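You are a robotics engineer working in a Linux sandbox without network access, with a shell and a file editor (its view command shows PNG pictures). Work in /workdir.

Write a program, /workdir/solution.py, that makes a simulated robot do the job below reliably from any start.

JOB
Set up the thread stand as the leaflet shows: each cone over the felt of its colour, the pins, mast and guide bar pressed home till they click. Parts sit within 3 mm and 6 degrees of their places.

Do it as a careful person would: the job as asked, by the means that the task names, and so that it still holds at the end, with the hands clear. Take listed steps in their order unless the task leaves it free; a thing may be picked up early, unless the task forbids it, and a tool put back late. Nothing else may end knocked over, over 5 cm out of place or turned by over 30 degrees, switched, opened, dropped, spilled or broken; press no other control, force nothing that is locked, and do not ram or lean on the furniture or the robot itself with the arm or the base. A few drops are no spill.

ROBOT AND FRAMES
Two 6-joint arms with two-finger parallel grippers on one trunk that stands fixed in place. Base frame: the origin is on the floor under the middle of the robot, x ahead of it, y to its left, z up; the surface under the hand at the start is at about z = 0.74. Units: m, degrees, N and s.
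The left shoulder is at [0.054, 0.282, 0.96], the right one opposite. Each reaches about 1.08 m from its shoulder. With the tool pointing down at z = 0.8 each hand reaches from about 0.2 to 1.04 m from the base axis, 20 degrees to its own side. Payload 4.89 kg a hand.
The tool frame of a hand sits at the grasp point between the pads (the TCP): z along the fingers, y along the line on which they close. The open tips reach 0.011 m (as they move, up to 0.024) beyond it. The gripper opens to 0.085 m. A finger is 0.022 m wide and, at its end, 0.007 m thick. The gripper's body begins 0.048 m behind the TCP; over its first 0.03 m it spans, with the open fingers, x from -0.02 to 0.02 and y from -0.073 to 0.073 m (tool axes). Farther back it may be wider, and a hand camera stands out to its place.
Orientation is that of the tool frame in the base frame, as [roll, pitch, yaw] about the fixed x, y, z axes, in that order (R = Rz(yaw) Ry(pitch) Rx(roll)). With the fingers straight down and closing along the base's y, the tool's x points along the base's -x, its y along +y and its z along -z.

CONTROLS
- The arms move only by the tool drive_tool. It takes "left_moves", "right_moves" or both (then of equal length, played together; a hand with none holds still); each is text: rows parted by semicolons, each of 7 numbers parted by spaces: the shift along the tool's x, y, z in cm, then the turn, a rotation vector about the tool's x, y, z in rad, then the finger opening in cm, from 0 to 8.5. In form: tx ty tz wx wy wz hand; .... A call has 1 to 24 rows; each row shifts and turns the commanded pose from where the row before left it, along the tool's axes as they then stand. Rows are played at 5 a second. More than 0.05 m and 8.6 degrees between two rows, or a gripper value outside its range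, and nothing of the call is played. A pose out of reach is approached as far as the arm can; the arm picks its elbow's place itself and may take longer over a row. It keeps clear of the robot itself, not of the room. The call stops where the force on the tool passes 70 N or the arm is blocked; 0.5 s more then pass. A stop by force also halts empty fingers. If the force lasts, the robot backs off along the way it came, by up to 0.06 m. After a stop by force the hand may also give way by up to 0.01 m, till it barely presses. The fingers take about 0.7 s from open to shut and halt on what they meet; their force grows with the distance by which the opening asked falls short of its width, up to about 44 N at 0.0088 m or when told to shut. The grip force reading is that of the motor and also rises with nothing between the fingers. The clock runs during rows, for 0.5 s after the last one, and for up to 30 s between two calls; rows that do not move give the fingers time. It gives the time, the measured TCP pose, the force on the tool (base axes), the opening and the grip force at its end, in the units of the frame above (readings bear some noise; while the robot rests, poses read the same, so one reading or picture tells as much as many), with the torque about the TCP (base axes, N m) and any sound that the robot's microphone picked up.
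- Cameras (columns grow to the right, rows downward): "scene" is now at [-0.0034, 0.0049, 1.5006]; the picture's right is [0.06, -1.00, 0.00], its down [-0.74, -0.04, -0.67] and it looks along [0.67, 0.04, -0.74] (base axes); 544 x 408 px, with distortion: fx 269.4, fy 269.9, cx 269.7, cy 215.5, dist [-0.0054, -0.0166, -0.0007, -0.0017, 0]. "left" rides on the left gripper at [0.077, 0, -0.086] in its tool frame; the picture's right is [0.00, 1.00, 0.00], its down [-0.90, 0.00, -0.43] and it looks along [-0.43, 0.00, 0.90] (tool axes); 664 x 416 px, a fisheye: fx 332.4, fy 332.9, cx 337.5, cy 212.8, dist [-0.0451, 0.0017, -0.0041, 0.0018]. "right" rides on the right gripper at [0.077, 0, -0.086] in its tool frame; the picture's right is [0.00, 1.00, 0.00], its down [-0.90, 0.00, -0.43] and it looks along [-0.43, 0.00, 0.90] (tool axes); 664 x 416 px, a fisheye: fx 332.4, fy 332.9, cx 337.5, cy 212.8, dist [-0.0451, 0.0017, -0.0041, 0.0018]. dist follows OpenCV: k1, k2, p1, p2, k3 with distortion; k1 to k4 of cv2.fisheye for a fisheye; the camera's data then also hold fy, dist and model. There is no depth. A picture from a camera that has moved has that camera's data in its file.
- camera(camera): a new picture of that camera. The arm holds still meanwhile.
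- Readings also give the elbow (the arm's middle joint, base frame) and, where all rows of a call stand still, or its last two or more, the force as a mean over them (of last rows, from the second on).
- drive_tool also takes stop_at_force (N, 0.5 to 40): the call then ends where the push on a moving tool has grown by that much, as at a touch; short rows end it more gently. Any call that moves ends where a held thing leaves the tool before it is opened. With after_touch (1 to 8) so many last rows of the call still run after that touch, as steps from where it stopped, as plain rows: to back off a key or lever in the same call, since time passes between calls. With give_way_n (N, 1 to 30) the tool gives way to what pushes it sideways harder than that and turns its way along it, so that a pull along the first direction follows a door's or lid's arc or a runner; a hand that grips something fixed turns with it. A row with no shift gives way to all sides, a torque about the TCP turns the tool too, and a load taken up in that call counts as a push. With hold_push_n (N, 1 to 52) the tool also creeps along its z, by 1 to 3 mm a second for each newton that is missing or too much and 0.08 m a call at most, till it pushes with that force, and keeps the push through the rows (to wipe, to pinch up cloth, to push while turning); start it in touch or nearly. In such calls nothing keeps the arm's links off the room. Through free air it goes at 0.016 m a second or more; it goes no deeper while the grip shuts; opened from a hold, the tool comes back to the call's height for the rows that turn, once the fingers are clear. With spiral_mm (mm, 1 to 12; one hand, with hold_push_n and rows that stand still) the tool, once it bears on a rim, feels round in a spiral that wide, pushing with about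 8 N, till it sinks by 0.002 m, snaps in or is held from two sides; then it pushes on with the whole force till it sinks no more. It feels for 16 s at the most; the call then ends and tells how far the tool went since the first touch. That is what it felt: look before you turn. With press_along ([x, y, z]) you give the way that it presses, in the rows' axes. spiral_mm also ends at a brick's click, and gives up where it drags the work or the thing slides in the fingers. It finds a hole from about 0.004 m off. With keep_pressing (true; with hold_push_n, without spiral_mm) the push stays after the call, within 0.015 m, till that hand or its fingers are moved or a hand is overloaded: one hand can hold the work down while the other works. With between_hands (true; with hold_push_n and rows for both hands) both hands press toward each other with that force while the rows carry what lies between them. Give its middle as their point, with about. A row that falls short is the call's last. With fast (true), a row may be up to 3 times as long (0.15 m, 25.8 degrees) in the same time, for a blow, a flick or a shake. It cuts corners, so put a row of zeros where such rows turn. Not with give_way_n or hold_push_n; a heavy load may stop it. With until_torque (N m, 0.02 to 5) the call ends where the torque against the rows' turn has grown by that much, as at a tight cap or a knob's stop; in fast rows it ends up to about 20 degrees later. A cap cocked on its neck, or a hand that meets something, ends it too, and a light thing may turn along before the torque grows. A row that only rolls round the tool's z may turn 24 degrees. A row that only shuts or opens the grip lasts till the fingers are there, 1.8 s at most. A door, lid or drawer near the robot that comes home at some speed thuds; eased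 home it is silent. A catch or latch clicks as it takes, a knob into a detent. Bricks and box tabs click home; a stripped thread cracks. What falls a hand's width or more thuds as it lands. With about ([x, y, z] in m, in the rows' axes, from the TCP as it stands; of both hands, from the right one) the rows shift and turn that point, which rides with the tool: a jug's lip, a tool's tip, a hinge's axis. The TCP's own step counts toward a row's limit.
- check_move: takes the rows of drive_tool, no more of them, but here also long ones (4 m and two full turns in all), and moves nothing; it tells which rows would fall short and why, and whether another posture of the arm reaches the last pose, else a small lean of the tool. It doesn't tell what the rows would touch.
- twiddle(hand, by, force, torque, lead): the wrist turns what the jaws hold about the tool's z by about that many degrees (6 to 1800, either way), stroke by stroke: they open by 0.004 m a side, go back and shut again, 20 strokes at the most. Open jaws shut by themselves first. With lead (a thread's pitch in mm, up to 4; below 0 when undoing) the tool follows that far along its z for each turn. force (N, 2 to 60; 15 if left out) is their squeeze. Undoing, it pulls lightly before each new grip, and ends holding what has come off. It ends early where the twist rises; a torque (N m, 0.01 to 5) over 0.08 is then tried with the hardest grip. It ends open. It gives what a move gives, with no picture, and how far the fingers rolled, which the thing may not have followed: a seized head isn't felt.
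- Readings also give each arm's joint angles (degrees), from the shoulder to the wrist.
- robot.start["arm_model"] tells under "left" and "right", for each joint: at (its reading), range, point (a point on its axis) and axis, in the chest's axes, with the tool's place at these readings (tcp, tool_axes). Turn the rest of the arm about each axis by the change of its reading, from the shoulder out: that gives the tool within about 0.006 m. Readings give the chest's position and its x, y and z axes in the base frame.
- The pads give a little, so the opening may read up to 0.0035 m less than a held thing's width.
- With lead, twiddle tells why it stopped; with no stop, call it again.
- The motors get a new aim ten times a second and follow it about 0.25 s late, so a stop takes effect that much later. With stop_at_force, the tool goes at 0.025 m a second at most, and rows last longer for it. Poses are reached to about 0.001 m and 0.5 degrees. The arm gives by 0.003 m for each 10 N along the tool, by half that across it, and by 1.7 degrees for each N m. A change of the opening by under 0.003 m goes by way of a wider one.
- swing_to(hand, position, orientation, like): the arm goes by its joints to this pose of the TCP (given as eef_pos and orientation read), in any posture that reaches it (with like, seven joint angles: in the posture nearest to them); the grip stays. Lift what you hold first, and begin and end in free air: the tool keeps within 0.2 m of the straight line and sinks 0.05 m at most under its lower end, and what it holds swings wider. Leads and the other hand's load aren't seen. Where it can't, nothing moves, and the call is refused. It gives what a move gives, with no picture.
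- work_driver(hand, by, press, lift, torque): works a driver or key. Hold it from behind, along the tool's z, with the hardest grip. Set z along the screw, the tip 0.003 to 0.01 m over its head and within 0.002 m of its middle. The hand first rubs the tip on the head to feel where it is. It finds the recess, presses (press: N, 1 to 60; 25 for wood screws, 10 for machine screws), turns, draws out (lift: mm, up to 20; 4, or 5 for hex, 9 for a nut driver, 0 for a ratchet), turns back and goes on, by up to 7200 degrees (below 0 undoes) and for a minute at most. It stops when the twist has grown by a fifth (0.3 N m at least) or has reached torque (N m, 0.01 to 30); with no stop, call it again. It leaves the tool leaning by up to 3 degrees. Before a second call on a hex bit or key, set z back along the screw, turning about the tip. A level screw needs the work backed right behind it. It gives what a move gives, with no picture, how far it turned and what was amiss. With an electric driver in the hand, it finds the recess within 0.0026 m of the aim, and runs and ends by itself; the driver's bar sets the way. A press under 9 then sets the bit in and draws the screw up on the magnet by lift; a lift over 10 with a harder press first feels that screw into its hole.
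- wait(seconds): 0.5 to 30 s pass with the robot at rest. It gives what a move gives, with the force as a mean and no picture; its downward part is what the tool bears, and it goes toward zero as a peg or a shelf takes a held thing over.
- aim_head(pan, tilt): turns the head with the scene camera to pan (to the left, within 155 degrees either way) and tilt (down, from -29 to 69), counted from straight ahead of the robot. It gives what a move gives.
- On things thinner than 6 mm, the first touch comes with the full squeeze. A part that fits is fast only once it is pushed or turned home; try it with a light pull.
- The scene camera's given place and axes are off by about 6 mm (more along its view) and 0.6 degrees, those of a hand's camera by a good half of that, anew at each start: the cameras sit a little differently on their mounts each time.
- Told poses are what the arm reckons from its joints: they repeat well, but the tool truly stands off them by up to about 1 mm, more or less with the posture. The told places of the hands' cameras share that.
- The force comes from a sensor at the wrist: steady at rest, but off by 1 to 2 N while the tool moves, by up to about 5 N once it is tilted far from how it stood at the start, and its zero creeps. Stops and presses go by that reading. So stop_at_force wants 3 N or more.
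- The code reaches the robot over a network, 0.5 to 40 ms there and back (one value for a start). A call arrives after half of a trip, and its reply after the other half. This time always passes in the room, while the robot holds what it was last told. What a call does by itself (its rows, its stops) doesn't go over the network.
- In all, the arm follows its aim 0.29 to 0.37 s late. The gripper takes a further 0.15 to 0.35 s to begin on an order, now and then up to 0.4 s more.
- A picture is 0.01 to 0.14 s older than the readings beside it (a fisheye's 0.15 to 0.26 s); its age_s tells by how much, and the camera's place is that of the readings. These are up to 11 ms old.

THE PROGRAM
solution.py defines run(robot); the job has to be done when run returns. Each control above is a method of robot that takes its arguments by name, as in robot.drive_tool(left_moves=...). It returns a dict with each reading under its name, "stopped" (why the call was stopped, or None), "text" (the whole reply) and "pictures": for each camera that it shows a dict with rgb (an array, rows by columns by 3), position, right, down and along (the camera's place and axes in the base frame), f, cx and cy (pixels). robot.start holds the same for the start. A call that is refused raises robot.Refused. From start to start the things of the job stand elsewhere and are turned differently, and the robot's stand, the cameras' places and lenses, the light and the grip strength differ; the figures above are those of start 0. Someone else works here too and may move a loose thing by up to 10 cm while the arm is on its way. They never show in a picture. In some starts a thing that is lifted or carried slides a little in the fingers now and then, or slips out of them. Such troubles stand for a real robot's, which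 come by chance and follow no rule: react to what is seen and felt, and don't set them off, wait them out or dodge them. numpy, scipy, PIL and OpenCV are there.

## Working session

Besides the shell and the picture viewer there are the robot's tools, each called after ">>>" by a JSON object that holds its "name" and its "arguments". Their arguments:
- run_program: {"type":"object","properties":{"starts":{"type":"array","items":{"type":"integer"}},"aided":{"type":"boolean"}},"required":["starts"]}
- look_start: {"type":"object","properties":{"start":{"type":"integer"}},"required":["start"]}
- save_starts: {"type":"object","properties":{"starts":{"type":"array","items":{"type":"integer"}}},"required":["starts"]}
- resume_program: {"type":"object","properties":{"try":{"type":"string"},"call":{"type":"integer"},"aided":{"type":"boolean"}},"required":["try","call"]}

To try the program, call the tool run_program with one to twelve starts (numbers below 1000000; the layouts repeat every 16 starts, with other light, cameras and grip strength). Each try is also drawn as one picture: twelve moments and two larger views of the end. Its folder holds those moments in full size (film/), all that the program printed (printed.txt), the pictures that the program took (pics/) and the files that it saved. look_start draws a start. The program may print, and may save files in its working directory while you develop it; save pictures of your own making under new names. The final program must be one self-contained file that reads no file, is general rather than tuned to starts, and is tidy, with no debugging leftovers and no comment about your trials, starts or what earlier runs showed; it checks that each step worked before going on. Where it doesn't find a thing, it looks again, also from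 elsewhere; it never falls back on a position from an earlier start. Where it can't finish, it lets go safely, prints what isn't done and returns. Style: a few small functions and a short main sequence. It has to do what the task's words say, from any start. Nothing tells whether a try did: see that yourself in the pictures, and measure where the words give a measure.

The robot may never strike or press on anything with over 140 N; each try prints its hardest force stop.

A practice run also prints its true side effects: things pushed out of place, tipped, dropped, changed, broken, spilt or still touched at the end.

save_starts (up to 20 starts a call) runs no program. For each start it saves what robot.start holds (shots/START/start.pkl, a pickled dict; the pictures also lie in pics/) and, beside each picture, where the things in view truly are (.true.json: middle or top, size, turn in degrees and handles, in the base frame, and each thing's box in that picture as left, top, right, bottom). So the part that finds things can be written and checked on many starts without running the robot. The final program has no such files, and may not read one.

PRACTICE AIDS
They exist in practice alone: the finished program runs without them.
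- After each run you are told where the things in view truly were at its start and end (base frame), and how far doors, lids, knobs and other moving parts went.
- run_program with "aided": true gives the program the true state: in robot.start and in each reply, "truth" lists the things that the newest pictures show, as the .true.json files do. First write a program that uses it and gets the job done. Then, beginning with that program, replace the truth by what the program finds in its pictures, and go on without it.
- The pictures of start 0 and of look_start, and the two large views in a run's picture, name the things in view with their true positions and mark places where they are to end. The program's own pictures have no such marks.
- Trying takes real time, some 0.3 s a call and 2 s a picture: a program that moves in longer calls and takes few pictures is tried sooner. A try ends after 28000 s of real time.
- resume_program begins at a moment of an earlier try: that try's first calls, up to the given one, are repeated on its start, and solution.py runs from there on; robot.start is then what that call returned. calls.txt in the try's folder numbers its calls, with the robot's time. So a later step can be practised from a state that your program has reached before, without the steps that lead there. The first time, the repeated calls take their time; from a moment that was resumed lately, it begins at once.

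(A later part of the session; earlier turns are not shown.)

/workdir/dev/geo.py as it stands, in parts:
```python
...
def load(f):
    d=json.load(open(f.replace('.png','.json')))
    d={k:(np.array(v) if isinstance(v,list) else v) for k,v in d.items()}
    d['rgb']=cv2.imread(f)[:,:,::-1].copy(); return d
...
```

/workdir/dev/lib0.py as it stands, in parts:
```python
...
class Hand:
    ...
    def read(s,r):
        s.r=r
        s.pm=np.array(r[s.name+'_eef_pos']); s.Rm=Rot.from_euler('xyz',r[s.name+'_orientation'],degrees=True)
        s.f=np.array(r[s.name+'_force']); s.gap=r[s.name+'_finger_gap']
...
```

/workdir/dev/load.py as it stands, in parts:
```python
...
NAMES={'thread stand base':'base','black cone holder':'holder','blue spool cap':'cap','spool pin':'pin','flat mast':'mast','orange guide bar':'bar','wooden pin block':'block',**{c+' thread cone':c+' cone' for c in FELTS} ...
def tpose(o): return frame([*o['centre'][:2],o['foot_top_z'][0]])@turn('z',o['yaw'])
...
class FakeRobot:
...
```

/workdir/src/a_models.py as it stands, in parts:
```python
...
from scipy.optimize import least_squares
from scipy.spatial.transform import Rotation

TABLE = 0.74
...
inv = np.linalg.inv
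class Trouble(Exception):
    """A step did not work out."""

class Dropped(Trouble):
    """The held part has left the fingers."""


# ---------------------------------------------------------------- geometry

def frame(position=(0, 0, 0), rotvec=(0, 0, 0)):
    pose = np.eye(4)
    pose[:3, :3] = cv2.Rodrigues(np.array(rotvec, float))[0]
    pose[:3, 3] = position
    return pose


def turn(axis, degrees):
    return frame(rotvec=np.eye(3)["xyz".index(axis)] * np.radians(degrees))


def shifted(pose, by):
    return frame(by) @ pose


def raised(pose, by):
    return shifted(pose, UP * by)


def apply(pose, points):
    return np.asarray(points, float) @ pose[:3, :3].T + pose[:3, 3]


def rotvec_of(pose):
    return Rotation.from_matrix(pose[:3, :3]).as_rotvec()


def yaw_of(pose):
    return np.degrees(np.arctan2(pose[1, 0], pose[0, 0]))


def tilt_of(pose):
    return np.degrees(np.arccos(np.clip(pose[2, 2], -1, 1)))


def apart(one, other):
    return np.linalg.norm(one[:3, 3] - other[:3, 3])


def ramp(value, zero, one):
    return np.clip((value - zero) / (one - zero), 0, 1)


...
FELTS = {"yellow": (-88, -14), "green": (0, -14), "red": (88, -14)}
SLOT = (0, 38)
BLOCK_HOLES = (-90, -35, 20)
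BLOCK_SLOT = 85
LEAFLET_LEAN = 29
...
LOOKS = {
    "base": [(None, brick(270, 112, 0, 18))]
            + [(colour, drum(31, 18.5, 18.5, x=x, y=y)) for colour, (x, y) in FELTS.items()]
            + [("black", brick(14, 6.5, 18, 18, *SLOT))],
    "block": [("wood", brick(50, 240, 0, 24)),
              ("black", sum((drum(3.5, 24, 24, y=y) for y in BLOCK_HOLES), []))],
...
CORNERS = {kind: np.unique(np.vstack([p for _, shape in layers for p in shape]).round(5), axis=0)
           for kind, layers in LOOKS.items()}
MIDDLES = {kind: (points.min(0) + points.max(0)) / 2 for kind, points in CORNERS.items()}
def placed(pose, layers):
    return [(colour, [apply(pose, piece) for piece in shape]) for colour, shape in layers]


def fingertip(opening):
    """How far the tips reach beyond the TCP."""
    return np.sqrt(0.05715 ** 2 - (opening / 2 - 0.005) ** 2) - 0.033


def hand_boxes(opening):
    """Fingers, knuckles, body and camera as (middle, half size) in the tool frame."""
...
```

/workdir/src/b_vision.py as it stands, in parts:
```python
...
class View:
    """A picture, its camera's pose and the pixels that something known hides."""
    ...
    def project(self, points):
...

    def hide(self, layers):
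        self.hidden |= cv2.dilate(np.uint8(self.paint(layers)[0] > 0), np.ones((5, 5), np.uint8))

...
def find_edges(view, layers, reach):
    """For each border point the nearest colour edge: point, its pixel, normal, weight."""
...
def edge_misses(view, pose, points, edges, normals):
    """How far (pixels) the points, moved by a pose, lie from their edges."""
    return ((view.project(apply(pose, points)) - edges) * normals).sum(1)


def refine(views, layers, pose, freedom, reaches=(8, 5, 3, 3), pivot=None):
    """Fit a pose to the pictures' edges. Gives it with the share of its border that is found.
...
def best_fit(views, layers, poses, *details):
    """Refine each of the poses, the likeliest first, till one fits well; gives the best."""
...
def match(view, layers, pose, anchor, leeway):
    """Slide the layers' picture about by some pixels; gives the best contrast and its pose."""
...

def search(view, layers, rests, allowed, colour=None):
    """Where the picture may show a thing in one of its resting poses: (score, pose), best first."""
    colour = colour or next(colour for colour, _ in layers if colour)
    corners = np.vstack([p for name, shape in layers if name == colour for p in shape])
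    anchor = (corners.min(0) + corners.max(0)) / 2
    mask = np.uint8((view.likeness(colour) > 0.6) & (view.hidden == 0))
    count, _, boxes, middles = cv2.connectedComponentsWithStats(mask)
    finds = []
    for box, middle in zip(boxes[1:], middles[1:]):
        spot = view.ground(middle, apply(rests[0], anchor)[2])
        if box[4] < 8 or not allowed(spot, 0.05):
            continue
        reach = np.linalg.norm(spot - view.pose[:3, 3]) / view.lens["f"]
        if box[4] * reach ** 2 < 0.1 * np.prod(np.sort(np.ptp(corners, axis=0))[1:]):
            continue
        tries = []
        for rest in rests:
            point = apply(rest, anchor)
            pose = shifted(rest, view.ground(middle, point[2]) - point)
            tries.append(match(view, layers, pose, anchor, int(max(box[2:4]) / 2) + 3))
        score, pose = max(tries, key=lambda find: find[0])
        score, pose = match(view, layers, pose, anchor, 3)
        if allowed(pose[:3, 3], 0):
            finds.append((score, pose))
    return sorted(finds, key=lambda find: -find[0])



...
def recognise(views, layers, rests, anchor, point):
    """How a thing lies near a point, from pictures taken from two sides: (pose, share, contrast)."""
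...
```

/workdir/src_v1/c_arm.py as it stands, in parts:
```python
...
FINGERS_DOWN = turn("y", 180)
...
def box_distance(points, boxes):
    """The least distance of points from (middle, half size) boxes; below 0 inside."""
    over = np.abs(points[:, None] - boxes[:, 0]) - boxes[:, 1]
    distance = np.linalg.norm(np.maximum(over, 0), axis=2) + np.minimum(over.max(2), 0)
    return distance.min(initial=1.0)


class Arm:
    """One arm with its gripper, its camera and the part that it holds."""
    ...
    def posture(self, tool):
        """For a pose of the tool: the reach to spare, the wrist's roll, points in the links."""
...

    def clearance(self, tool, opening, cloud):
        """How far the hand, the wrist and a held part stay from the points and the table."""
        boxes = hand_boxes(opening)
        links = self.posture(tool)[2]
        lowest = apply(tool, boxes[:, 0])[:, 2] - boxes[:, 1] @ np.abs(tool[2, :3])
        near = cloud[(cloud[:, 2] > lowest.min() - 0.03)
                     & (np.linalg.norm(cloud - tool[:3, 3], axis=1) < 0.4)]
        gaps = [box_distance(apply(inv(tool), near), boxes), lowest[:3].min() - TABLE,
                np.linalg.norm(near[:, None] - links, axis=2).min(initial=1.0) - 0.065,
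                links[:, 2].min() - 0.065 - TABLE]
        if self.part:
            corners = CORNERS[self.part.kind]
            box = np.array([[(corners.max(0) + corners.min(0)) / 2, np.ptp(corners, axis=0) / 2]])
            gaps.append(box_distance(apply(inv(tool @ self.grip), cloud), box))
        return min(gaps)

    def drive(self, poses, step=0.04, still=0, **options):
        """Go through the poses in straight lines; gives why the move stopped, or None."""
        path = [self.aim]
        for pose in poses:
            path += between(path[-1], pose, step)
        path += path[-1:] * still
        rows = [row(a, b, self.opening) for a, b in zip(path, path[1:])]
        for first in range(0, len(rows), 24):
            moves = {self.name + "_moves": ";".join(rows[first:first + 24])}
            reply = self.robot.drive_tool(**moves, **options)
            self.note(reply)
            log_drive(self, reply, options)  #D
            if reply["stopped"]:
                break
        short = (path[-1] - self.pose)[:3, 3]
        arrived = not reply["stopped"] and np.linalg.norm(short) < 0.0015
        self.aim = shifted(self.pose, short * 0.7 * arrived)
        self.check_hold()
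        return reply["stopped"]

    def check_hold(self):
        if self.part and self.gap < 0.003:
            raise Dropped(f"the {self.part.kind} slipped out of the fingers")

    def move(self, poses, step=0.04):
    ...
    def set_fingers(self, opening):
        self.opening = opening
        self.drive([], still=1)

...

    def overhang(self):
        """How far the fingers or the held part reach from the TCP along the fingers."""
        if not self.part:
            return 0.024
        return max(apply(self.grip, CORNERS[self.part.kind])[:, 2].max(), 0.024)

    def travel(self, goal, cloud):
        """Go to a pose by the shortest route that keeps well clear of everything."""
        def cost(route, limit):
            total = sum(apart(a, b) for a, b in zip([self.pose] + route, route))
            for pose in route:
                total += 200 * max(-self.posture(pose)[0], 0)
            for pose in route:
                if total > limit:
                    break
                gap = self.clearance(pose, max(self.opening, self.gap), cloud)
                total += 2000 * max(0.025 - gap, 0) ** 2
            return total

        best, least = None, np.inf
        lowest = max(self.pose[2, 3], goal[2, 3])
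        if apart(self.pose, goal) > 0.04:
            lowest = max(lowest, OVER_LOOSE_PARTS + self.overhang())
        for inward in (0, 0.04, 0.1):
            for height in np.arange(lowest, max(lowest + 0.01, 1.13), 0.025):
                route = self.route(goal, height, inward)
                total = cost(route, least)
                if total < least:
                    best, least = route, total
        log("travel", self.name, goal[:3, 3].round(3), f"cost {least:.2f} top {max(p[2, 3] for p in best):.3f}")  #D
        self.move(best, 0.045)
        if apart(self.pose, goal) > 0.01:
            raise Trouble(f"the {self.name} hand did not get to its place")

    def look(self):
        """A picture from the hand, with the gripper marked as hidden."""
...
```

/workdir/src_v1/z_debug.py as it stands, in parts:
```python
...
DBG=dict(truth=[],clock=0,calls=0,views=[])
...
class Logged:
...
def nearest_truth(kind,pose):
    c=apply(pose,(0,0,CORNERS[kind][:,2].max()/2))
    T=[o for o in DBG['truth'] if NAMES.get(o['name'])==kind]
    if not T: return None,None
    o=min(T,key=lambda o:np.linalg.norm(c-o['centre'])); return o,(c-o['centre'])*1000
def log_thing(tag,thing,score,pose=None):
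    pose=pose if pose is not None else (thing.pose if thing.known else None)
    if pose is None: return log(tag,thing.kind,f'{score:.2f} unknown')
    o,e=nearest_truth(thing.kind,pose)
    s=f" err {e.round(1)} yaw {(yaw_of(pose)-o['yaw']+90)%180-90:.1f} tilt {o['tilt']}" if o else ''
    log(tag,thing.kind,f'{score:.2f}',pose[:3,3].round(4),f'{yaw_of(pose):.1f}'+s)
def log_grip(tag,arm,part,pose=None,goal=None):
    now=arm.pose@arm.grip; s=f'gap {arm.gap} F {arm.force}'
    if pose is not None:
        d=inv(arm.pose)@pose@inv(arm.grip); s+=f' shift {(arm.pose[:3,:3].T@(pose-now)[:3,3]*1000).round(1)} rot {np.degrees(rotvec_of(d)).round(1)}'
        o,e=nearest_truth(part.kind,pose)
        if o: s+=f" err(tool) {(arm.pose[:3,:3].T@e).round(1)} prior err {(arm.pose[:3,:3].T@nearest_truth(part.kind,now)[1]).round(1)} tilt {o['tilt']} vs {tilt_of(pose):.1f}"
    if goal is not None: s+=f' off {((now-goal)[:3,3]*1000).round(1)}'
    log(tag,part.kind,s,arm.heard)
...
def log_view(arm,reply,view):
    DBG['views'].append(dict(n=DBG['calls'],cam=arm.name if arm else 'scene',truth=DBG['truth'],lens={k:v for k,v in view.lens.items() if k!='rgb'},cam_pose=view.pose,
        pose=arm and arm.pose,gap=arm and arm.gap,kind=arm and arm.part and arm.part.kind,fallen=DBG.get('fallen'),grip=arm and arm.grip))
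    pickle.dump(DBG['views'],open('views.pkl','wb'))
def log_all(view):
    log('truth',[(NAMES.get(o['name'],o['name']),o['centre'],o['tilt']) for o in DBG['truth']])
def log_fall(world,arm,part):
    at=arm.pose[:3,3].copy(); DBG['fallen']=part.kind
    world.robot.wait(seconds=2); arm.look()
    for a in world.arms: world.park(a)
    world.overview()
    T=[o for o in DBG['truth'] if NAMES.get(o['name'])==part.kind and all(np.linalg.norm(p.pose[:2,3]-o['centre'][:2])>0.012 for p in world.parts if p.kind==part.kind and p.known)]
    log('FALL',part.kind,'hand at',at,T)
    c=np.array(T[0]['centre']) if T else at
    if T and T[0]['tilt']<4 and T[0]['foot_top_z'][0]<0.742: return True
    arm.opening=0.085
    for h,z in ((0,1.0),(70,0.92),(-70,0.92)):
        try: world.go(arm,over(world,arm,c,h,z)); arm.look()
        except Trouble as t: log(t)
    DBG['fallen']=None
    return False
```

View /workdir/o.png

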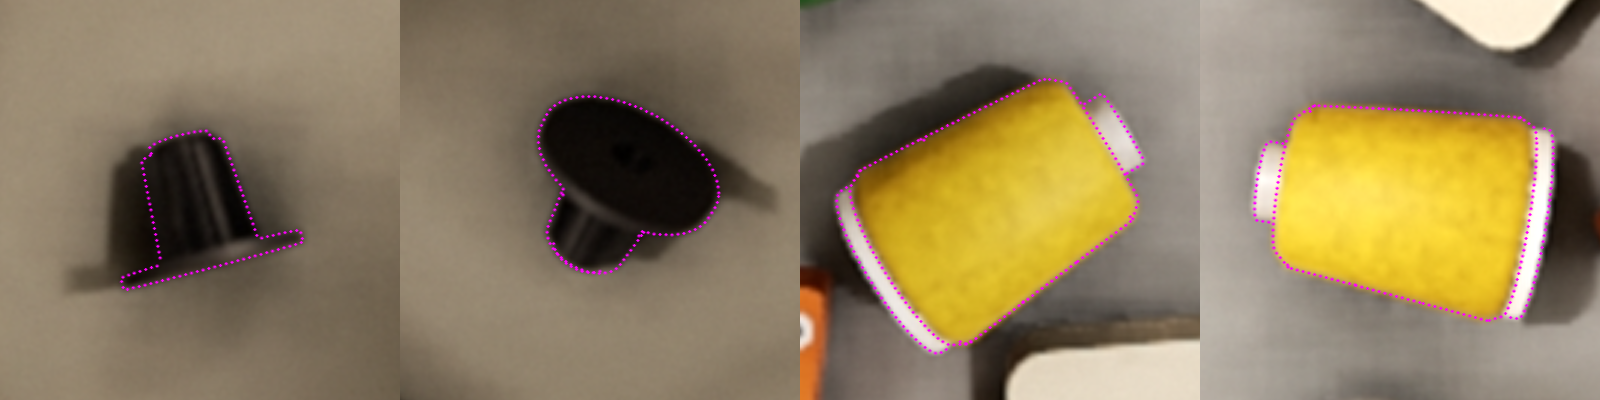

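```bash
cd /workdir && python3 - <<'EOF'
p='src/a_models.py'; s=open(p).read()
s=s.replace('''from scipy.spatial.transform import Rotation
''','''from scipy.spatial import cKDTree
from scipy.spatial.transform import Rotation
''')
s=s.replace('''

class Dropped(Trouble):
    """The held part has left the fingers."""
''','')
s=s.replace('''def fingertip(opening):''','''def family(kind):
    return kind.split()[-1]


def fingertip(opening):''')
s+='''
def box_bottoms(tool, boxes):
    return apply(tool, boxes[:, 0])[:, 2] - boxes[:, 1] @ np.abs(tool[2, :3])

'''
open(p,'w').write(s)

p='src/c_arm.py'; s=open(p).read()
a=s.index('    def clearance('); b=s.index('    def drive(')
s=s[:a]+'''    def clearance(self, tool, opening, cloud):
        """How far the hand and the wrist stay from the points, the table and the room's sides."""
        boxes = hand_boxes(opening)
        links, bottoms = self.posture(tool)[2], box_bottoms(tool, boxes)
        near = cloud[(cloud[:, 2] > bottoms.min() - 0.03)
                     & (np.linalg.norm(cloud - tool[:3, 3], axis=1) < 0.4)]
        return min(box_distance(apply(inv(tool), near), boxes), bottoms[:3].min() - TABLE,
                   np.linalg.norm(near[:, None] - links, axis=2).min(initial=1.0) - 0.065,
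                   links[:, 2].min() - 0.065 - TABLE, 0.64 - np.abs(links[:3, 1]).max())

    def load_clearance(self, tool, cloud):
        """How far a held part stays from the points."""
        if not self.part:
            return 1.0
        box = np.array([[MIDDLES[self.part.kind], np.ptp(CORNERS[self.part.kind], axis=0) / 2]])
        return box_distance(apply(inv(tool @ self.grip), cloud), box)

'''+s[b:]
s=s.replace('''            reply = self.robot.drive_tool(**moves, **options)
''','''            try:
                reply = self.robot.drive_tool(**moves, **options)
            except self.robot.Refused as refusal:
                raise Trouble(f"a move was refused: {refusal}") from refusal
''')
s=s.replace('''            raise Dropped(f"the {self.part.kind} slipped out of the fingers")
''','''            raise Trouble(f"the {self.forget().kind} slipped out of the fingers")

    def forget(self):
        """Note that the held part is no longer in the hand; gives that part."""
        part, self.part = self.part, None
        part.last = apply(self.pose @ self.grip, MIDDLES[part.kind])
        return part
''')
s=s.replace('''                gap = self.clearance(pose, max(self.opening, self.gap), cloud)
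''','''                gap = min(self.clearance(pose, max(self.opening, self.gap), cloud),
                          self.load_clearance(pose, cloud))
''')
a=s.index('    def overhang('); b=s.index('    def travel(')
s=s[:a]+'''    def overhang(self, tool):
        """How far the hand or the held part hangs under the TCP."""
        bottom = box_bottoms(tool, hand_boxes(self.gap)).min()
        if self.part:
            bottom = min(bottom, apply(tool @ self.grip, CORNERS[self.part.kind])[:, 2].min())
        return tool[2, 3] - bottom

'''+s[b:]
s=s.replace('''OVER_LOOSE_PARTS + self.overhang())''','''OVER_LOOSE_PARTS + max(map(self.overhang, (self.pose, goal))))''')
open(p,'w').write(s)
EOF
cat > src/d_world.py <<'EOF'
# ---------------------------------------------------------------- the table and what is on it

LOOSE = ["bar"] + [colour + " cone" for colour in FELTS] + ["cap"] * 3 + ["holder"] * 3
TILTS = {"base": (0,), "block": (0,), "pin": (0, 94), "mast": (0, 90), "holder": (0, 112, 180),
         "cone": (0, 94, 180), "cap": (0, 123, 180), "bar": (0, 90, 180)}
LOOKOUTS = [np.array([x, y, TABLE]) for x in (0.45, 0.75) for y in (-0.38, 0, 0.38)]


@dataclass(eq=False)
class Thing:
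    """A thing; its place is given on its carrier (base or block), if it has one."""
    kind: str
    place: np.ndarray = None
    carrier: "Thing" = None
    last: np.ndarray = None    # where it was lost
    home: bool = False

    @property
    def pose(self):
        return self.carrier.pose @ self.place if self.carrier else self.place

    @property
    def known(self):
        return self.place is not None and (not self.carrier or self.carrier.known)

    def layers(self):
        return placed(self.pose, LOOKS[self.kind])

    def lose(self):
        self.last, self.place, self.carrier = apply(self.pose, MIDDLES[self.kind]), None, None


def resting(kind, tilts=None):
    """The poses in which a thing may rest on the table, at the origin."""
    sizes, poses = np.ptp(CORNERS[kind], axis=0), []
    for tilt in tilts or TILTS[family(kind)]:
        if tilt % 180 == 0 and sizes[0] == sizes[1]:
            yaws = [0]
        else:
            yaws = range(0, 360, 5 if sizes.max() > 0.1 else 20)
        poses += [turn("z", yaw) @ turn("x", tilt) for yaw in yaws]
    return [raised(pose, TABLE - apply(pose, CORNERS[kind])[:, 2].min()) for pose in poses]


class World:
    """The robot and what it knows of the things."""

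    def __init__(self, robot):
        self.robot = robot
        self.arms = [Arm(robot, "left"), Arm(robot, "right")]
        self.head_correction = np.eye(4)
        self.leaflet, self.base, self.block = Thing("leaflet"), Thing("base"), Thing("block")
        self.parts = [Thing(kind) for kind in LOOSE]
        self.parts += [Thing("pin", frame((0, y / 1000, 0.012)), self.block) for y in BLOCK_HOLES]
        self.parts += [Thing("mast", frame((0, BLOCK_SLOT / 1000, 0.012)), self.block)]

    def things(self, but=()):
        return [thing for thing in [self.leaflet, self.base, self.block] + self.parts
                if thing.known and thing not in but and thing.carrier not in but]

    def cloud(self, but=()):
        return np.vstack([apply(thing.pose, CORNERS[thing.kind]) for thing in self.things(but)])

    def carried(self, carrier):
        """The layers of a thing with all that is on it, in its own frame."""
        layers = list(LOOKS[carrier.kind])
        for part in self.parts:
            if part.carrier is carrier:
                layers += placed(part.place, LOOKS[part.kind])
        return layers

    def busy_arm(self):
        return next((arm for arm in self.arms if arm.part), None)

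    def arm_for(self, point):
        """The hand that looks at a point: the one that holds a part, or else the nearer one."""
        return self.busy_arm() or self.arms[int(point[1] < 0)]

    def go(self, arm, goal):
        """Move one hand, with the other one out of its way."""
        self.park(but=arm)
        arm.travel(goal, self.cloud())

    def park(self, but=None):
        for arm in self.arms:
            if arm is not but and apart(arm.pose, arm.rest) > 0.02:
                arm.travel(arm.rest, self.cloud())

    def overview(self):
        reply = self.robot.camera(camera="scene")
        view = View(reply["pictures"]["scene"], self.head_correction)
        log_view(None, reply, view)  #D
        return view

    def look_over(self, arm, point, heading, lowest):
        """A picture from the lowest clear pose over a point, drawn in till it is in reach."""
        cloud, bearing = self.cloud(), arm.bearing(point)
        for inward in np.arange(0, 0.4, 0.02):
            for height in np.arange(lowest, 1.1, 0.02):
                tool = (frame((*point[:2], height)) @ turn("z", bearing) @ frame((-inward, 0, 0))
                        @ turn("z", heading) @ FINGERS_DOWN)
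                gap = min(arm.clearance(tool, arm.opening, cloud), arm.load_clearance(tool, cloud))
                if arm.posture(tool)[0] > 0 and gap > 0.03:
                    self.go(arm, tool)
                    return arm.look()
        raise Trouble("there is no clear place to look from")

    def spot(self, view, thing, tilts=None):
        """Where a picture may show a thing, as (score, pose), best first; others are left out."""
        def allowed(point, margin):
            reach = min(np.linalg.norm(point[:2] - arm.axis[:2]) for arm in self.arms)
            if point[0] < 0.36 - margin or abs(point[1]) > 0.6 + margin or reach > 1.05 + margin:
                return False
            foot = view.project([*point[:2], TABLE])
            return margin > 0 or cv2.pointPolygonTest(sheet, tuple(foot), False) < 0

        corners = view.project(apply(self.leaflet.pose, CORNERS["leaflet"]))
        sheet = cv2.convexHull(np.float32(corners))
        hidden, colour = view.hidden.copy(), main_colour(thing.kind)
        for other in self.things(but=[thing, self.leaflet]):
            view.hide([layer for layer in other.layers()
                       if layer[0] == colour or layer[0] and other is not self.base])
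        finds = search(view, self.carried(thing), resting(thing.kind, tilts), allowed, colour)
        view.hidden = hidden
        return [(score, pose) for score, pose in finds if score > 0.3]


def main_colour(kind):
    """The colour by which a thing is picked out."""
    colours = [colour for colour, _ in LOOKS[kind] if colour]
    return colours[1] if kind == "base" or family(kind) == "cone" else colours[0]


def find_leaflet(view):
    layers, slope = LOOKS["leaflet"], turn("y", LEAFLET_LEAN - 90)
    finds = [match(view, layers, frame((x, y, TABLE)) @ turn("z", yaw) @ slope, (0, 0, 0), 22)
             for x in (0.93, 1.05) for y in (-0.15, 0, 0.15) for yaw in range(-16, 17, 4)]
    pose = max(finds, key=lambda find: find[0])[1]
    return refine([view], layers, pose, (20, 20, 0.1, 0.05, 0.05, 5))[0]


def survey(world, view):
    """Place all the things that a picture of the whole table shows."""
    loose = [world.base, world.block] + [part for part in world.parts if not part.carrier]
    for thing in loose:
        thing.place = None
    world.leaflet.place = find_leaflet(view)
    for thing in loose:
        for score, thing.place in world.spot(view, thing, tilts=(0,))[:1]:
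            log_thing("survey", thing, score)  #D
            pass


def measure_carrier(world, view, thing, anywhere=False):
    """Fit the base or the block in a hand's picture; gives its pose there, or None."""
    marks = LOOKS[thing.kind]
    marks = marks + [(None, shape) for _, shape in world.carried(thing)[len(marks):]]
    pose, share = refine([view], marks, thing.pose, (4, 4, 0.7, 0.05, 0.05, 3), (4, 3, 3))
    if share < 0.7 and anywhere:
        starts = [thing.pose] + [start for _, start in world.spot(view, thing)[:1]]
        pose, share = best_fit([view], marks, starts, (8, 8, 2, 0.05, 0.05, 4), (14, 8, 4, 3, 3))
    if share >= 0.6:
        thing.place = raised(pose, TABLE - pose[2, 3])
    log_thing("carrier", thing, share, pose)  #D
    return pose if share >= 0.6 else None


def inspect_carrier(world, thing, pose):
    """Measure the base or the block from high over a pose; True if it is found."""
    thing.place = pose
    for _ in range(3):
        point = thing.pose[:3, 3]
        arm = world.arm_for(point)
        crosswise = yaw_of(thing.pose) + 90 * (thing is world.base) - arm.bearing(point)
        view = world.look_over(arm, point, (crosswise + 90) % 180 - 90, 0.98)
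        if measure_carrier(world, view, thing, anywhere=True) is None:
            break
        if np.linalg.norm(thing.pose[:3, 3] - point) < 0.03:
            return True
    thing.lose()
    return False


def study(world, part, point):
    """Look at a point from two sides; True if the part stands or lies there."""
    arm = world.arm_for(point)
    arm.opening = 0.085
    views = [world.look_over(arm, point, heading, 0.9) for heading in (-70, 70)]
    for view in views:
        for twin in world.things():
            if twin.kind == part.kind:
                view.hide(twin.layers())
    pose, share, contrast = recognise(views, LOOKS[part.kind], resting(part.kind),
                                      MIDDLES[part.kind], point)
    log_thing(f"study {contrast:.2f} tilt {tilt_of(pose):.0f}", part, share, pose)  #D
    if share > 0.55 and contrast > 0.25:
        part.place = pose
    return part.known


def lookouts(world, near):
    """Pictures of the table: from the head, then from the hands all over it."""
    world.park()
    yield world.overview()
    for point in sorted(LOOKOUTS, key=lambda point: np.linalg.norm(point - near)):
        yield world.look_over(world.arm_for(point), point, 0, 1.0)


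def find(world, thing):
    """Look for a thing whose place isn't known: where it was lost, then everywhere."""
    is_part, lost = thing in world.parts, thing.last is not None
    if is_part and lost and study(world, thing, thing.last):
        return
    for view in lookouts(world, thing.last if lost else LOOKOUTS[1]):
        for score, pose in world.spot(view, thing)[:2]:
            log_thing(f"spotted tilt {tilt_of(pose):.0f}", thing, score, pose)  #D
            if (study(world, thing, apply(pose, MIDDLES[thing.kind])) if is_part
                    else inspect_carrier(world, thing, pose)):
                return
    raise Trouble(f"the {thing.kind} is nowhere to be seen")


def locate(world, carrier):
    """Measure the base or the block afresh, wherever it has got to."""
    if not (carrier.known and inspect_carrier(world, carrier, carrier.pose)):
        find(world, carrier)


def calibrate(world, arm):
    """Find how the hand's camera sits on its mount, from the base seen at several wrist turns."""
    layers, sights = LOOKS["base"], []
    for heading, lowest in ((0, 0.97), (-80, 0.87), (0, 0.87), (80, 0.87)):
        view = world.look_over(arm, world.base.pose[:3, 3], heading, lowest)
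        if measure_carrier(world, view, world.base, anywhere=True) is None:
            raise Trouble("the base is not where it was")
        pose = refine([view], layers, world.base.pose, (4, 4, 4, 1, 1, 2), (4, 3, 3))[0]
        points, *edges = find_edges(view, placed(pose, layers), 3)
        sights.append((view, apply(inv(pose), points), *edges))

    def unpack(amounts):
        mount = frame(amounts[:3] * 0.003, amounts[3:6] * 0.006)
        x, y, yaw = amounts[6:] * 0.05
        return mount, world.base.pose @ frame((x, y, 0), (0, 0, yaw))

    def misses(amounts):
        mount, base = unpack(amounts)
        rows = [amounts]
        for view, *edges, weights in sights:
            view.pose = view.told @ mount
            rows.append(edge_misses(view, base, *edges) * weights)
        return np.concatenate(rows)

    fit = least_squares(misses, np.zeros(9), loss="soft_l1", f_scale=0.5)
    log("calibration", arm.name, (fit.x[:3] * 3).round(2), np.degrees(fit.x[3:6] * 0.006).round(2), np.percentile(np.abs(fit.fun), [50, 80, 95]).round(2))  #D
    if np.percentile(np.abs(fit.fun), 80) > 1.0:
        raise Trouble("the base moved between the pictures")
    arm.correction, world.base.place = unpack(fit.x)


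def correct_head(world, view):
    """Set the head camera's pose right by the base, whose place the hands have measured."""
    layers = LOOKS["base"]
    score, pose = match(view, layers, world.base.pose, (0, 0, 0), 12)
    seen = refine([view], layers, pose, (5, 5, 0.1, 0.05, 0.05, 1), (3, 2, 2))[0]
    rays = [p[:3, 3] - view.pose[:3, 3] for p in (seen, world.base.pose)]
    twist = np.cross(*[ray / np.linalg.norm(ray) for ray in rays])
    if score > 0.4 and np.linalg.norm(twist) < 0.04:
        world.head_correction = world.head_correction @ frame(rotvec=twist @ view.pose[:3, :3])
        view.pose = view.told @ world.head_correction


def prepare(world):
    """Clear the view, find the things and calibrate the three cameras."""
    world.robot.aim_head(pan=0, tilt=46)
    for arm in world.arms:
        if apart(arm.pose, arm.rest) > 0.02:
            arm.move([raised(arm.pose, max(1.05 - arm.pose[2, 3], 0)), arm.rest])
    survey(world, world.overview())
    for carrier in (world.base, world.block):
        if not carrier.known:
            find(world, carrier)
    for arm in world.arms:
        calibrate(world, arm)
    world.park()
    view = world.overview()
    correct_head(world, view)
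    survey(world, view)
    locate(world, world.block)
    for thing in [world.base] + world.parts:
        if not thing.known:
            find(world, thing)
    return True


EOF
cat > src/e_work.py <<'EOF'
# ---------------------------------------------------------------- choosing grasps

@dataclass
class Way:
    """How a kind of part is handled (metres)."""
    seat: float      # height of its underside over the table when it is home
    stroke: float    # from first meeting its socket or pin to home
    tips: float      # height of the fingertips on it when it stands
    width: float     # its width between the pads there
    waist: float     # where on its axis it is taken when it has fallen over
    girth: float     # its width there
    turns: int       # in how many turns about its axis it looks the same
    clicks: bool = False
    slides: float = 0    # the last stretch it goes by itself, where the pin would meet the palm


WAYS = {"pin": Way(0.0065, 0.012, 0.066, 0.008, 0.066, 0.008, 24, clicks=True),
        "holder": Way(0.021, 0.0905, 0.007, 0.025, 0.0015, 0.048, 24, slides=0.017),
        "cone": Way(0.024, 0.0875, 0.032, 0.045, 0.033, 0.046, 24),
        "cap": Way(0.092, 0.0195, 0.0045, 0.017, 0.0015, 0.032, 24),
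        "mast": Way(0.0065, 0.012, 0.105, 0.012, 0.105, 0.012, 2, clicks=True),
        "bar": Way(0.156, 0.0115, 0.003, 0.018, 0.008, 0.017, 2, clicks=True)}
NO_WAY = 100


def way_of(kind):
    return WAYS[family(kind)]


def spins(count):
    return np.arange(count) * 360 / count


@dataclass
class Grasp:
    """A way to take a part: the tool's pose in the part's frame, and what speaks against it."""
    arm: Arm
    hold: np.ndarray
    width: float
    opening: float
    cost: float = 0


def strain(arm, tool, rise, opening, cloud):
    """How awkward it is for a hand to be at a pose and to rise from it."""
    poses = [tool, raised(tool, rise)]
    spare = min(arm.posture(pose)[0] for pose in poses)
    if spare < 0:
        return NO_WAY
    gap = min(arm.clearance(pose, opening, cloud) for pose in poses)
    return (abs(arm.posture(tool)[1]) / 120 + 2 * ramp(spare, 0.015, 0)
            + 8 * ramp(gap, 0.025, 0) ** 2 + NO_WAY * (gap < 0.003))


def workable(world, part, holds, width, opening):
    """The grasps that either hand can make of these (hold, cost) pairs, the easiest first."""
    cloud = world.cloud(but=[part])
    grasps = [Grasp(arm, hold, width, opening,
                    cost + strain(arm, part.pose @ hold, 0.06, opening, cloud))
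              for hold, cost in holds for arm in world.arms]
    return sorted((grasp for grasp in grasps if grasp.cost < NO_WAY), key=lambda grasp: grasp.cost)


def standing_grasps(world, part, lean):
    """Grasps from above, leaning about the line on which the fingers close."""
    way, slant = way_of(part.kind), np.radians(lean)
    aside = min(0.012 * np.sin(slant), 0.006)
    height = way.tips + 0.005 * np.cos(slant) + (0.011 - aside) * np.sin(slant)
    hold = (frame((0, 0, height)) @ turn("y", -lean) @ FINGERS_DOWN
            @ frame((-aside, 0, 0.005 - fingertip(way.width))))
    holds = [(turn("z", spin) @ hold, lean / 5)
             for spin in spins(4 if part.kind == "mast" else way.turns)]
    return workable(world, part, holds, way.width, way.width + 0.026)


def hinges(part):
    """Headings of the level axes about which a part can be turned upright."""
    axis = part.pose[:3, 2]
    if abs(axis[2]) < 0.9:
        return [np.degrees(np.arctan2(axis[0], -axis[1]))]
    return yaw_of(part.pose) + spins(min(way_of(part.kind).turns, 6))


def lying_grasps(world, part, hinge):
    """Grasps of a part however it lies, leaning about a hinge, with the fingers over the table."""
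    way, bar = way_of(part.kind), part.kind == "bar"
    opening = way.girth + (0.013 if bar else 0.026)
    waist, holds = apply(part.pose, (0, 0, way.waist)), []
    floor = max(TABLE, apply(part.pose, CORNERS[part.kind])[:, 2].min()) + 0.002
    for lean in range(-24, 25, 8) if bar else range(-40, 61, 10):
        for spin in (0, 180) if bar else (90, 270):
            tool = (frame(waist) @ turn("z", hinge) @ turn("x", lean) @ turn("z", spin)
                    @ FINGERS_DOWN @ frame((0, 0, 0.005 - fingertip(way.girth))))
            bottom = min(box_bottoms(tool, hand_boxes(gap)[3:]).min() for gap in (way.girth, opening))
            holds.append((inv(part.pose) @ raised(tool, max(floor - bottom, 0)), abs(lean) / 30))
    return workable(world, part, holds, way.girth, opening)


def best_placing(world, arm, part, seat, grip):
    """The easiest turn of the part on its seat: (strain, the seat turned so)."""
    way, options = way_of(part.kind), []
    under = [other for other in world.parts if other.carrier is world.base
             and np.linalg.norm((other.place - seat)[:2, 3]) < 0.01]
    cloud = world.cloud(but=[part] + under)
    for spin in spins(way.turns):
        goal = seat @ turn("z", spin)
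        tool = world.base.pose @ goal @ inv(grip)
        along_row = abs(tool[:3, 1] @ world.base.pose[:3, 1])
        options.append((strain(arm, tool, way.stroke + 0.025, way.width + 0.026, cloud) + along_row,
                        goal))
    return min(options, key=lambda option: option[0])


def plan(world, part, seat):
    """The best grasp with which to take a part straight to its seat, or None."""
    if tilt_of(part.pose) < 15:
        batches = (standing_grasps(world, part, lean) for lean in (0, 8, 16, 24, 30, 36))
    elif part.kind in ("pin", "mast"):
        batches = [lying_grasps(world, part, hinges(part)[0])]
    else:
        return None
    best, least = None, NO_WAY
    for grasps in batches:
        for arm in world.arms:
            for grasp in [grasp for grasp in grasps if grasp.arm is arm][:6]:
                if grasp.cost < least:
                    cost = grasp.cost + best_placing(world, arm, part, seat, inv(grasp.hold))[0]
                    best, least = min((best, least), (grasp, cost), key=lambda option: option[1])
    if best: log(f"plan {part.kind}: {best.arm.name} cost {least:.1f} lean {180 - tilt_of(best.hold):.0f} roll {best.arm.posture(part.pose @ best.hold)[1]:.0f}")  #D
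    return best


def best_spot(world, part, grasp, attitude):
    """A free place to put a part down, tilted as given: (strain, the tool's pose there)."""
    arm, cloud = grasp.arm, world.cloud(but=[part])
    others = cKDTree(cloud[:, :2])
    spots = np.array([(x, y * arm.side) for x in np.arange(0.46, 0.8, 0.04)
                      for y in np.arange(-0.1, 0.47, 0.04)])
    room = np.minimum(others.query(spots)[0], 0.16) - 0.1 * np.abs(spots[:, 0] - 0.6)
    tool = attitude @ grasp.hold
    corners = apply(attitude, CORNERS[part.kind])
    bottom = min(corners[:, 2].min(), box_bottoms(tool, hand_boxes(grasp.opening)[3:]).min(),
                 box_bottoms(tool, hand_boxes(grasp.width)[3:]).min())
    middle = apply(attitude, MIDDLES[part.kind])
    options = []
    for spot in spots[np.argsort(-room)[:9:3]]:
        for yaw in spins(12):
            move = frame((*spot, TABLE + 0.002)) @ turn("z", yaw) @ frame((*-middle[:2], -bottom))
            cost = strain(arm, move @ tool, 0.06, grasp.opening, cloud)
            if cost < NO_WAY:
                gap = others.query(apply(move, corners)[:, :2])[0].min()
                top_away = (move @ attitude)[0, 2]
                options.append((cost + 1 + top_away + 8 * ramp(gap, 0.06, 0) ** 2, move @ tool))
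    return min(options, key=lambda option: option[0], default=(NO_WAY, None))


def plan_turnover(world, part):
    """How to put a part down as nearly upright as can be: (grasp, the tool's pose then)."""
    tilt = tilt_of(part.pose)
    rests = [rest for rest in TILTS[family(part.kind)] if rest or part.kind not in ("pin", "mast")]
    choices = [(hinge, lying_grasps(world, part, hinge)) for hinge in hinges(part)]
    for rest in rests:
        options = []
        for extra in (0, 10, 20, 30):
            for hinge, grasps in choices:
                attitude = turn("x", min(rest + extra - tilt, 0)) @ turn("z", -hinge) @ part.pose
                for grasp in grasps:
                    if (attitude @ grasp.hold)[2, 2] < -0.45:
                        cost, tool = best_spot(world, part, grasp, attitude)
                        options.append((grasp.cost + cost + extra / 5, grasp, tool))
        cost, grasp, tool = min(options, key=lambda option: option[0], default=(NO_WAY, None, None))
        if cost < NO_WAY:
            log(f"turnover {part.kind}: {grasp.arm.name} cost {cost:.1f} tilt {tilt:.0f}->{tilt_of(tool @ inv(grasp.hold)):.0f} leans {180 - tilt_of(part.pose @ grasp.hold):.0f} {180 - tilt_of(tool):.0f} rolls {grasp.arm.posture(part.pose @ grasp.hold)[1]:.0f} {grasp.arm.posture(tool)[1]:.0f}", tool[:3, 3])  #D
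            return grasp, tool
    part.lose()
    raise Trouble(f"no hand can get at the {part.kind}")


# ---------------------------------------------------------------- taking and putting down

def measure_part(world, view, part):
    """Update the place of a part from a close picture; False if it isn't there."""
    layers, pose = LOOKS[part.kind], part.pose
    if not part.carrier:
        pose = match(view, layers, pose, MIDDLES[part.kind], 40)[1]
    spin = 4 if part.kind == "bar" or tilt_of(pose) > 15 else 0.05
    pose, share = refine([view], layers, pose, (3, 3, 0.3, 0.05, 0.05, spin),
                         (5, 3, 3) if part.carrier else (10, 6, 3, 3))
    log_thing("measured", part, share, pose)  #D
    if share > 0.6:
        part.place = inv(part.carrier.pose) @ pose if part.carrier else pose
    return share > 0.6


def approach(world, part, grasp, rise):
    """Bring the open hand over a part and look at it; True if it is where it was expected."""
    arm, expected, carrier = grasp.arm, part.pose, part.carrier
    arm.opening = grasp.opening
    world.go(arm, raised(expected @ grasp.hold, rise))
    if measure_part(world, arm.look(), part):
        return apart(part.pose, expected) < 0.012
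    if carrier:
        locate(world, carrier)
    if apart(part.pose, expected) < 0.002:
        part.lose()
    return False


def take(world, part, grasp):
    """Take a part and lift it clear; False if it has moved in the meantime."""
    arm = grasp.arm
    top = apply(part.pose, CORNERS[part.kind])[:, 2].max()
    rise = top + 0.025 - box_bottoms(part.pose @ grasp.hold, hand_boxes(grasp.opening)).min()
    if not approach(world, part, grasp, rise):
        return False
    tool = part.pose @ grasp.hold
    arm.move([raised(tool, rise - 0.02)], 0.015)
    blocked = arm.drive([tool], 0.008, stop_at_force=6)
    if not blocked:
        arm.set_fingers(0)
    arm.grip = inv(arm.pose) @ part.pose
    log_grip("shut", arm, part)  #D
    part.lose()
    if blocked or abs(arm.gap - grasp.width) > 0.007:
        arm.set_fingers(grasp.opening)
        arm.drive([raised(arm.pose, rise)])
        raise Trouble(f"the fingers did not get the {part.kind}")
    arm.part = part
    arm.move([raised(arm.pose, 0.016)], 0.006)
    arm.move([raised(arm.pose, 0.02)], 0.02)
    return True


def put_down(world, arm, tool, opening):
    """Lower the held part to the table, let it go and draw the hand back."""
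    world.go(arm, raised(tool, 0.03))
    arm.drive([tool], 0.008, stop_at_force=5)
    arm.forget()
    arm.set_fingers(opening)
    back = arm.pose @ frame((0, 0, -0.04))
    arm.move([back, raised(back, 0.06)], 0.015)


def let_go(world, arm):
    """Put the held part down on a free place."""
    grasp = Grasp(arm, inv(arm.grip), arm.gap, min(arm.gap + 0.026, 0.085))
    attitude = turn("x", 90) if arm.part.kind in ("pin", "mast") else np.eye(4)
    for share in (1, 0.6, 0.3, 0):
        tool = best_spot(world, arm.part, grasp, frame(rotvec=rotvec_of(attitude) * share))[1]
        if tool is not None:
            return put_down(world, arm, tool, grasp.opening)
    raise Trouble(f"there is no room for the {arm.part.kind}")


def fetch(world, kind, seat):
    """Do the next thing toward having a part of that kind in a hand; gives that hand, or None."""
    part = min((part for part in world.parts if part.kind == kind and not part.home),
               key=lambda part: part.known)
    if not part.known:
        find(world, part.carrier or part)
    if not way_of(kind).clicks and tilt_of(part.pose) < 6:
        if apart(part.pose, world.base.pose @ seat) < 0.004:
            part.place, part.carrier, part.home = seat, world.base, True
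            return None
    grasp = plan(world, part, seat)
    if grasp:
        return grasp.arm if take(world, part, grasp) else None
    grasp, tool = plan_turnover(world, part)
    if take(world, part, grasp):
        put_down(world, grasp.arm, tool, grasp.opening)
    return None


# ---------------------------------------------------------------- fitting

POKES = [(radius * np.cos(angle), radius * np.sin(angle))
         for radius, count in ((0, 1), (0.0014, 6), (0, 1), (0.0028, 12))
         for angle in np.radians(spins(count))]


def measure_grip(arm, view):
    """Update how the held part sits in the fingers; False if it can't be made out."""
    layers, held = LOOKS[arm.part.kind], arm.pose @ arm.grip
    pivot = arm.pose @ frame((0, 0, 0.012))
    pose, share = refine([view], layers, held, (1.5, 0.7, 0.5, 0.1, 0.4, 0.3), (6, 3, 3), pivot)
    log_grip(f"in hand {share:.2f}", arm, arm.part, pose)  #D
    if share < 0.78 or apart(pose, held) > 0.003:
        slid = [raised(pivot @ turn("y", swing) @ inv(pivot) @ held, -slide)
                for swing in (0, -8, 8) for slide in np.arange(0, 0.025, 0.004)]
        fits = [refine([view], layers, start, (1.2, 0.7, 2, 0.3, 3, 0.3), (6, 3, 3), pivot)
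                for start in slid]
        pose, share = max([(pose, share + 0.02)] + fits, key=lambda fit: fit[1])
        log_grip(f"  again {share:.2f}", arm, arm.part, pose)  #D
    if share > 0.45:
        arm.grip = inv(arm.pose) @ pose
    view.hide(placed(pose, layers))
    return share > 0.45


def align(world, arm, seat):
    """Bring the held part over its seat, by a picture of both; gives the seat's pose, or None."""
    part = arm.part
    if not world.base.known:
        find(world, world.base)
    cost, spun = best_placing(world, arm, part, seat, arm.grip)
    if cost >= NO_WAY:
        return let_go(world, arm)
    world.go(arm, raised(world.base.pose @ spun @ inv(arm.grip), way_of(part.kind).stroke + 0.022))
    view = arm.look()
    if not measure_grip(arm, view) and part.kind not in ("pin", "mast"):
        return let_go(world, arm)
    base = measure_carrier(world, view, world.base)
    if base is None:
        return locate(world, world.base)
    off = np.linalg.norm((arm.pose @ arm.grip - base @ spun)[:2, 3])
    return base @ spun if off < 0.008 else None


def lower(arm, goal, least):
    """Lower the held part till it meets something; gives how far it then is above the goal."""
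    left = (arm.pose @ arm.grip - goal)[2, 3]
    arm.drive([raised(arm.aim, least - left)], 0.005, stop_at_force=4)
    log_grip("lowered", arm, arm.part, goal=goal)  #D
    return (arm.pose @ arm.grip - goal)[2, 3]


def insert(arm, goal):
    """Lower the part onto its seat, feeling for the hole if need be, and press it till it clicks."""
    kind = arm.part.kind
    way = way_of(kind)
    rim, arm.heard = way.stroke, ""
    for poke in POKES:
        over_it = shifted(goal @ inv(arm.grip), (*poke, rim + 0.006))
        arm.move([raised(arm.aim, max((over_it - arm.aim)[2, 3], 0)), over_it], 0.015)
        left = lower(arm, goal, way.slides or -0.008)
        if left < rim - (0.003 if way.clicks else 0.008) or "snap" in arm.heard:
            break
        rim = max(rim, left)
    else:
        raise Trouble(f"the {kind} does not go in")
    if way.clicks and left > -0.006:
        for force in (25, 35, 35):
            if "snap" not in arm.heard:
                arm.drive([], still=8, hold_push_n=force, press_along=list(-arm.pose[2, :3]))
                log_grip("pressed", arm, arm.part, goal=goal)  #D
    if way.clicks and "snap" not in arm.heard:
        arm.drive([raised(arm.pose, way.stroke + 0.01)], 0.008)
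        raise Trouble(f"the {kind} did not click")


def release(world, arm, seat):
    """Let go of a fitted part, rise clear of it and see that it sits on its seat."""
    way = way_of(arm.part.kind)
    part = arm.forget()
    arm.set_fingers(way.width + 0.026)
    part.place, part.carrier = seat, world.base
    top = apply(part.pose, CORNERS[part.kind])[:, 2].max()
    top = max(top, part.pose[2, 3] + way.stroke)
    arm.move([raised(arm.pose, top + 0.025 + arm.overhang(arm.pose) - arm.pose[2, 3])], 0.02)
    view = arm.look()
    measure_carrier(world, view, world.base)
    pose, share = refine([view], LOOKS[part.kind], part.pose, (2, 2, 1, 0.05, 0.05, 2), (5, 3, 3))
    log_thing("seated", part, share, pose)  #D
    part.home = way.clicks or share > 0.5 and abs((pose - part.pose)[2, 3]) < 0.003
    if not part.home:
        part.lose()


def fit(world, kind, seat):
    """Go on with one step of the leaflet from wherever it stands; True once it is done."""
    arm = world.busy_arm() or fetch(world, kind, seat)
    goal = align(world, arm, seat) if arm else None
    if goal is not None:
        insert(arm, goal)
        release(world, arm, seat)
    return any(part.home and part.place is seat for part in world.parts)


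# ---------------------------------------------------------------- the job

def steps():
    """The leaflet's steps: (kind of part, its seat on the base)."""
    in_a_row = [(kind.format(colour), at) for kind in ("pin", "holder", "{} cone", "cap")
                for colour, at in FELTS.items()]
    return [(kind, frame((x / 1000, y / 1000, way_of(kind).seat)))
            for kind, (x, y) in in_a_row + [("mast", SLOT), ("bar", SLOT)]]


def finish(world):
    """Put down what is still held and take the hands away."""
    if world.busy_arm():
        let_go(world, world.busy_arm())
    world.park()
    return True


def persist(tries, action, *details):
    """Repeat an action till it tells that it is done; False if it never does."""
    for _ in range(tries):
        try:
            if action(*details):
                return True
        except Trouble as trouble:
            print(trouble)
            log("TROUBLE", trouble)  #D
    return False


def run(robot):
    robot = Logged(robot)  #D
    world, to_do = World(robot), steps()
    if persist(3, prepare, world):
        if DBG.get("experiment"): return DBG["experiment"](world)  #D
        while to_do and persist(14, fit, world, *to_do[0]):
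            to_do.pop(0)
    persist(3, finish, world)
    log_all(world.overview())  #D
    print("not done: " + ", ".join(kind for kind, _ in to_do) if to_do else "the stand is set up")


EOF
python3 - <<'EOF'
p='/workdir/src/z_debug.py'; s=open(p).read()
s=s[:s.index('def log_fall')]
s=s.replace("c=apply(pose,(0,0,CORNERS[kind][:,2].max()/2))","c=apply(pose,MIDDLES[kind])")
open(p,'w').write(s)
p='/workdir/src/b_vision.py'; s=open(p).read()
s=s.replace('''def search(view, layers, rests, allowed, colour=None):''','''def search(view, layers, rests, allowed, colour):''').replace('''    colour = colour or next(colour for colour, _ in layers if colour)
''','')
s=s.replace('''    def hide(self, layers):
        self.hidden |= cv2''','''    def hide(self, layers):
        self.hidden |= cv2''')
open(p,'w').write(s)
EOF
cat > dev/t.py <<'EOF'
exec(open('/workdir/dev/load.py').read())
def true_world(st):
    w=World(FakeRobot(st)); pic=w.robot.start['pictures']['scene']
    T=json.load(open(glob.glob(f'/workdir/shots/{st}/pics/*scene.true.json')[0])); T=T if isinstance(T,list) else T.get('things') or T.get('truth')
    v=View(pic); t=time.time(); survey(w,v); return w,T,time.time()-t
if __name__=='__main__':
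  DBG['offline']=True
  log=lambda *a:None
  for st in range(16):
    w,T,dt=true_world(st); DBG['truth']=T
    out=[]
    for th in [w.base,w.block]+w.parts[:10]:
        if not th.known: out.append(th.kind+' ?'); continue
        o,e=nearest_truth(th.kind,th.pose)
        if o is None or np.linalg.norm(e)>25: out.append(f'{th.kind} {e}')
    print(st,round(dt,1),out)
EOF
python3 dev/t.py
```

```text
0 6.4 ['block [24.0824 13.8562  0.    ]', 'bar [27.0412 11.3403  0.    ]', 'yellow cone [32.1073  1.0186  0.    ]', 'cap [26.3197  3.6357  0.    ]', 'holder [22.0125 18.677   0.    ]']
1 8.9 ['holder [ 426.1813 -750.0359    0.    ]']
2 4.8 ['cap ?']
3 9.0 []
4 7.6 ['block None']
5 9.7 []
6 9.7 []
7 8.4 ['holder [194.1666 122.0027   0.    ]']
8 5.9 ['block None', 'holder [ -2.6299 -28.3813   0.    ]']
9 7.1 []
10 6.1 []
11 5.8 ['cap ?']
12 6.7 ['block [24.7612  9.9475 -0.    ]', 'holder [ -24.6885 -630.0144    0.    ]']
13 7.8 []
14 5.9 ['green cone [29.4496 -6.997   0.    ]', 'red cone [ 25.0696 -11.6218   0.    ]', 'cap [ 24.4644 -13.8263  -0.    ]', 'cap [ 27.7679 -10.6311   0.    ]']
15 10.4 []
```

```bash
cd /workdir && python3 - <<'EOF'
p='/workdir/src/d_world.py'; s=open(p).read()
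s=s.replace('''        for score, thing.place in world.spot(view, thing, tilts=(0,))[:1]:
            log_thing("survey", thing, score)  #D
            pass
''','''        score, thing.place = (world.spot(view, thing, tilts=(0,)) + [(0, None)])[0]
        log_thing("survey", thing, score)  #D
''')
open(p,'w').write(s)
EOF
cat >> dev/load.py <<'EOF'

def true_world(st):
    w=World(FakeRobot(st)); T={}
    for f in glob.glob(f'/workdir/shots/{st}/pics/*.true.json'):
        J=json.load(open(f)); J=J if isinstance(J,list) else J.get('things') or J.get('truth')
        for o in J: T[(o['name'],tuple(o['centre']))]=o
    T=list(T.values()); w.leaflet.place=find_leaflet(View(w.robot.start['pictures']['scene']))
    pins=[o for o in T if NAMES.get(o['name'])=='mast']
    for o in T:
        k=NAMES.get(o['name'])
        if k in ('base','block'): getattr(w,k).place=tpose(o)
        elif k in LOOSE: next(p for p in w.parts if p.kind==k and p.place is None).place=tpose(o)
    if not w.block.known: w.block.place=frame((0.7,0.9,TABLE))
    elif pins and np.linalg.norm(w.parts[-1].pose[:2,3]-pins[0]['centre'][:2])>0.02: w.block.place=w.block.place@turn('z',180)
    if w.base.pose[0,1]<0: w.base.place=w.base.place@turn('z',180)
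    for a in w.arms: a.pose=a.aim=a.rest
    return w
EOF
cat > dev/t.py <<'EOF'
import os; os.environ['OMP_NUM_THREADS']=os.environ['OPENBLAS_NUM_THREADS']='1'
exec(open('/workdir/dev/load.py').read())
import multiprocessing as mp
log=lambda *a:None
def one(st):
    w=true_world(st); out=[]; t=time.time()
    for kind,seat in steps():
        part=next(p for p in w.parts if p.kind==kind and not p.home)
        if not part.known: out.append(kind+'?'); part.home=True; continue
        g=plan(w,part,seat)
        if g is None:
            try: g,tool=plan_turnover(w,part); out.append(f'{kind}:TURN lean {180-tilt_of(g.hold):.0f} x {part.pose[0,3]:.2f}')
            except Trouble as e: out.append(f'{kind}:NONE')
        elif 180-tilt_of(g.hold)>1 or g.cost>3: out.append(f'{kind}:{180-tilt_of(g.hold):.0f}/{g.cost:.1f}')
        part.place,part.carrier,part.home=seat,w.base,True
    return f'{st} {time.time()-t:.1f}s {out}'
if __name__=='__main__':
    print(os.cpu_count())
    with mp.Pool(4) as p:
        for r in p.map(one,range(16)): print(r)
EOF
python3 dev/t.py
```

```text
2
0 33.1s []
1 29.4s ['yellow cone:16/3.3', 'cap:30/6.3', 'bar:8/2.0']
2 51.0s ['bar:TURN lean 8 x 0.95']
3 38.8s ['cap:8/1.7']
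4 30.4s ['pin:NONE', 'pin:NONE', 'pin:NONE', 'holder:8/2.7', 'mast:NONE']
5 37.9s []
6 42.4s ['yellow cone:8/1.6']
7 30.1s ['holder:30/6.4']
8 44.8s ['pin:NONE', 'pin:NONE', 'pin:NONE', 'mast:NONE', 'bar:8/2.2']
9 32.1s ['pin:8/1.6', 'holder:8/1.7', 'cap:8/1.6', 'mast:8/2.2']
10 38.3s []
11 36.9s ['bar:16/4.9']
12 24.1s ['holder:16/3.6', 'holder:16/3.5', 'red cone:16/3.3', 'cap:8/1.6', 'mast:8/1.6']
13 31.4s []
14 25.0s ['bar:8/2.3']
15 21.1s []
```

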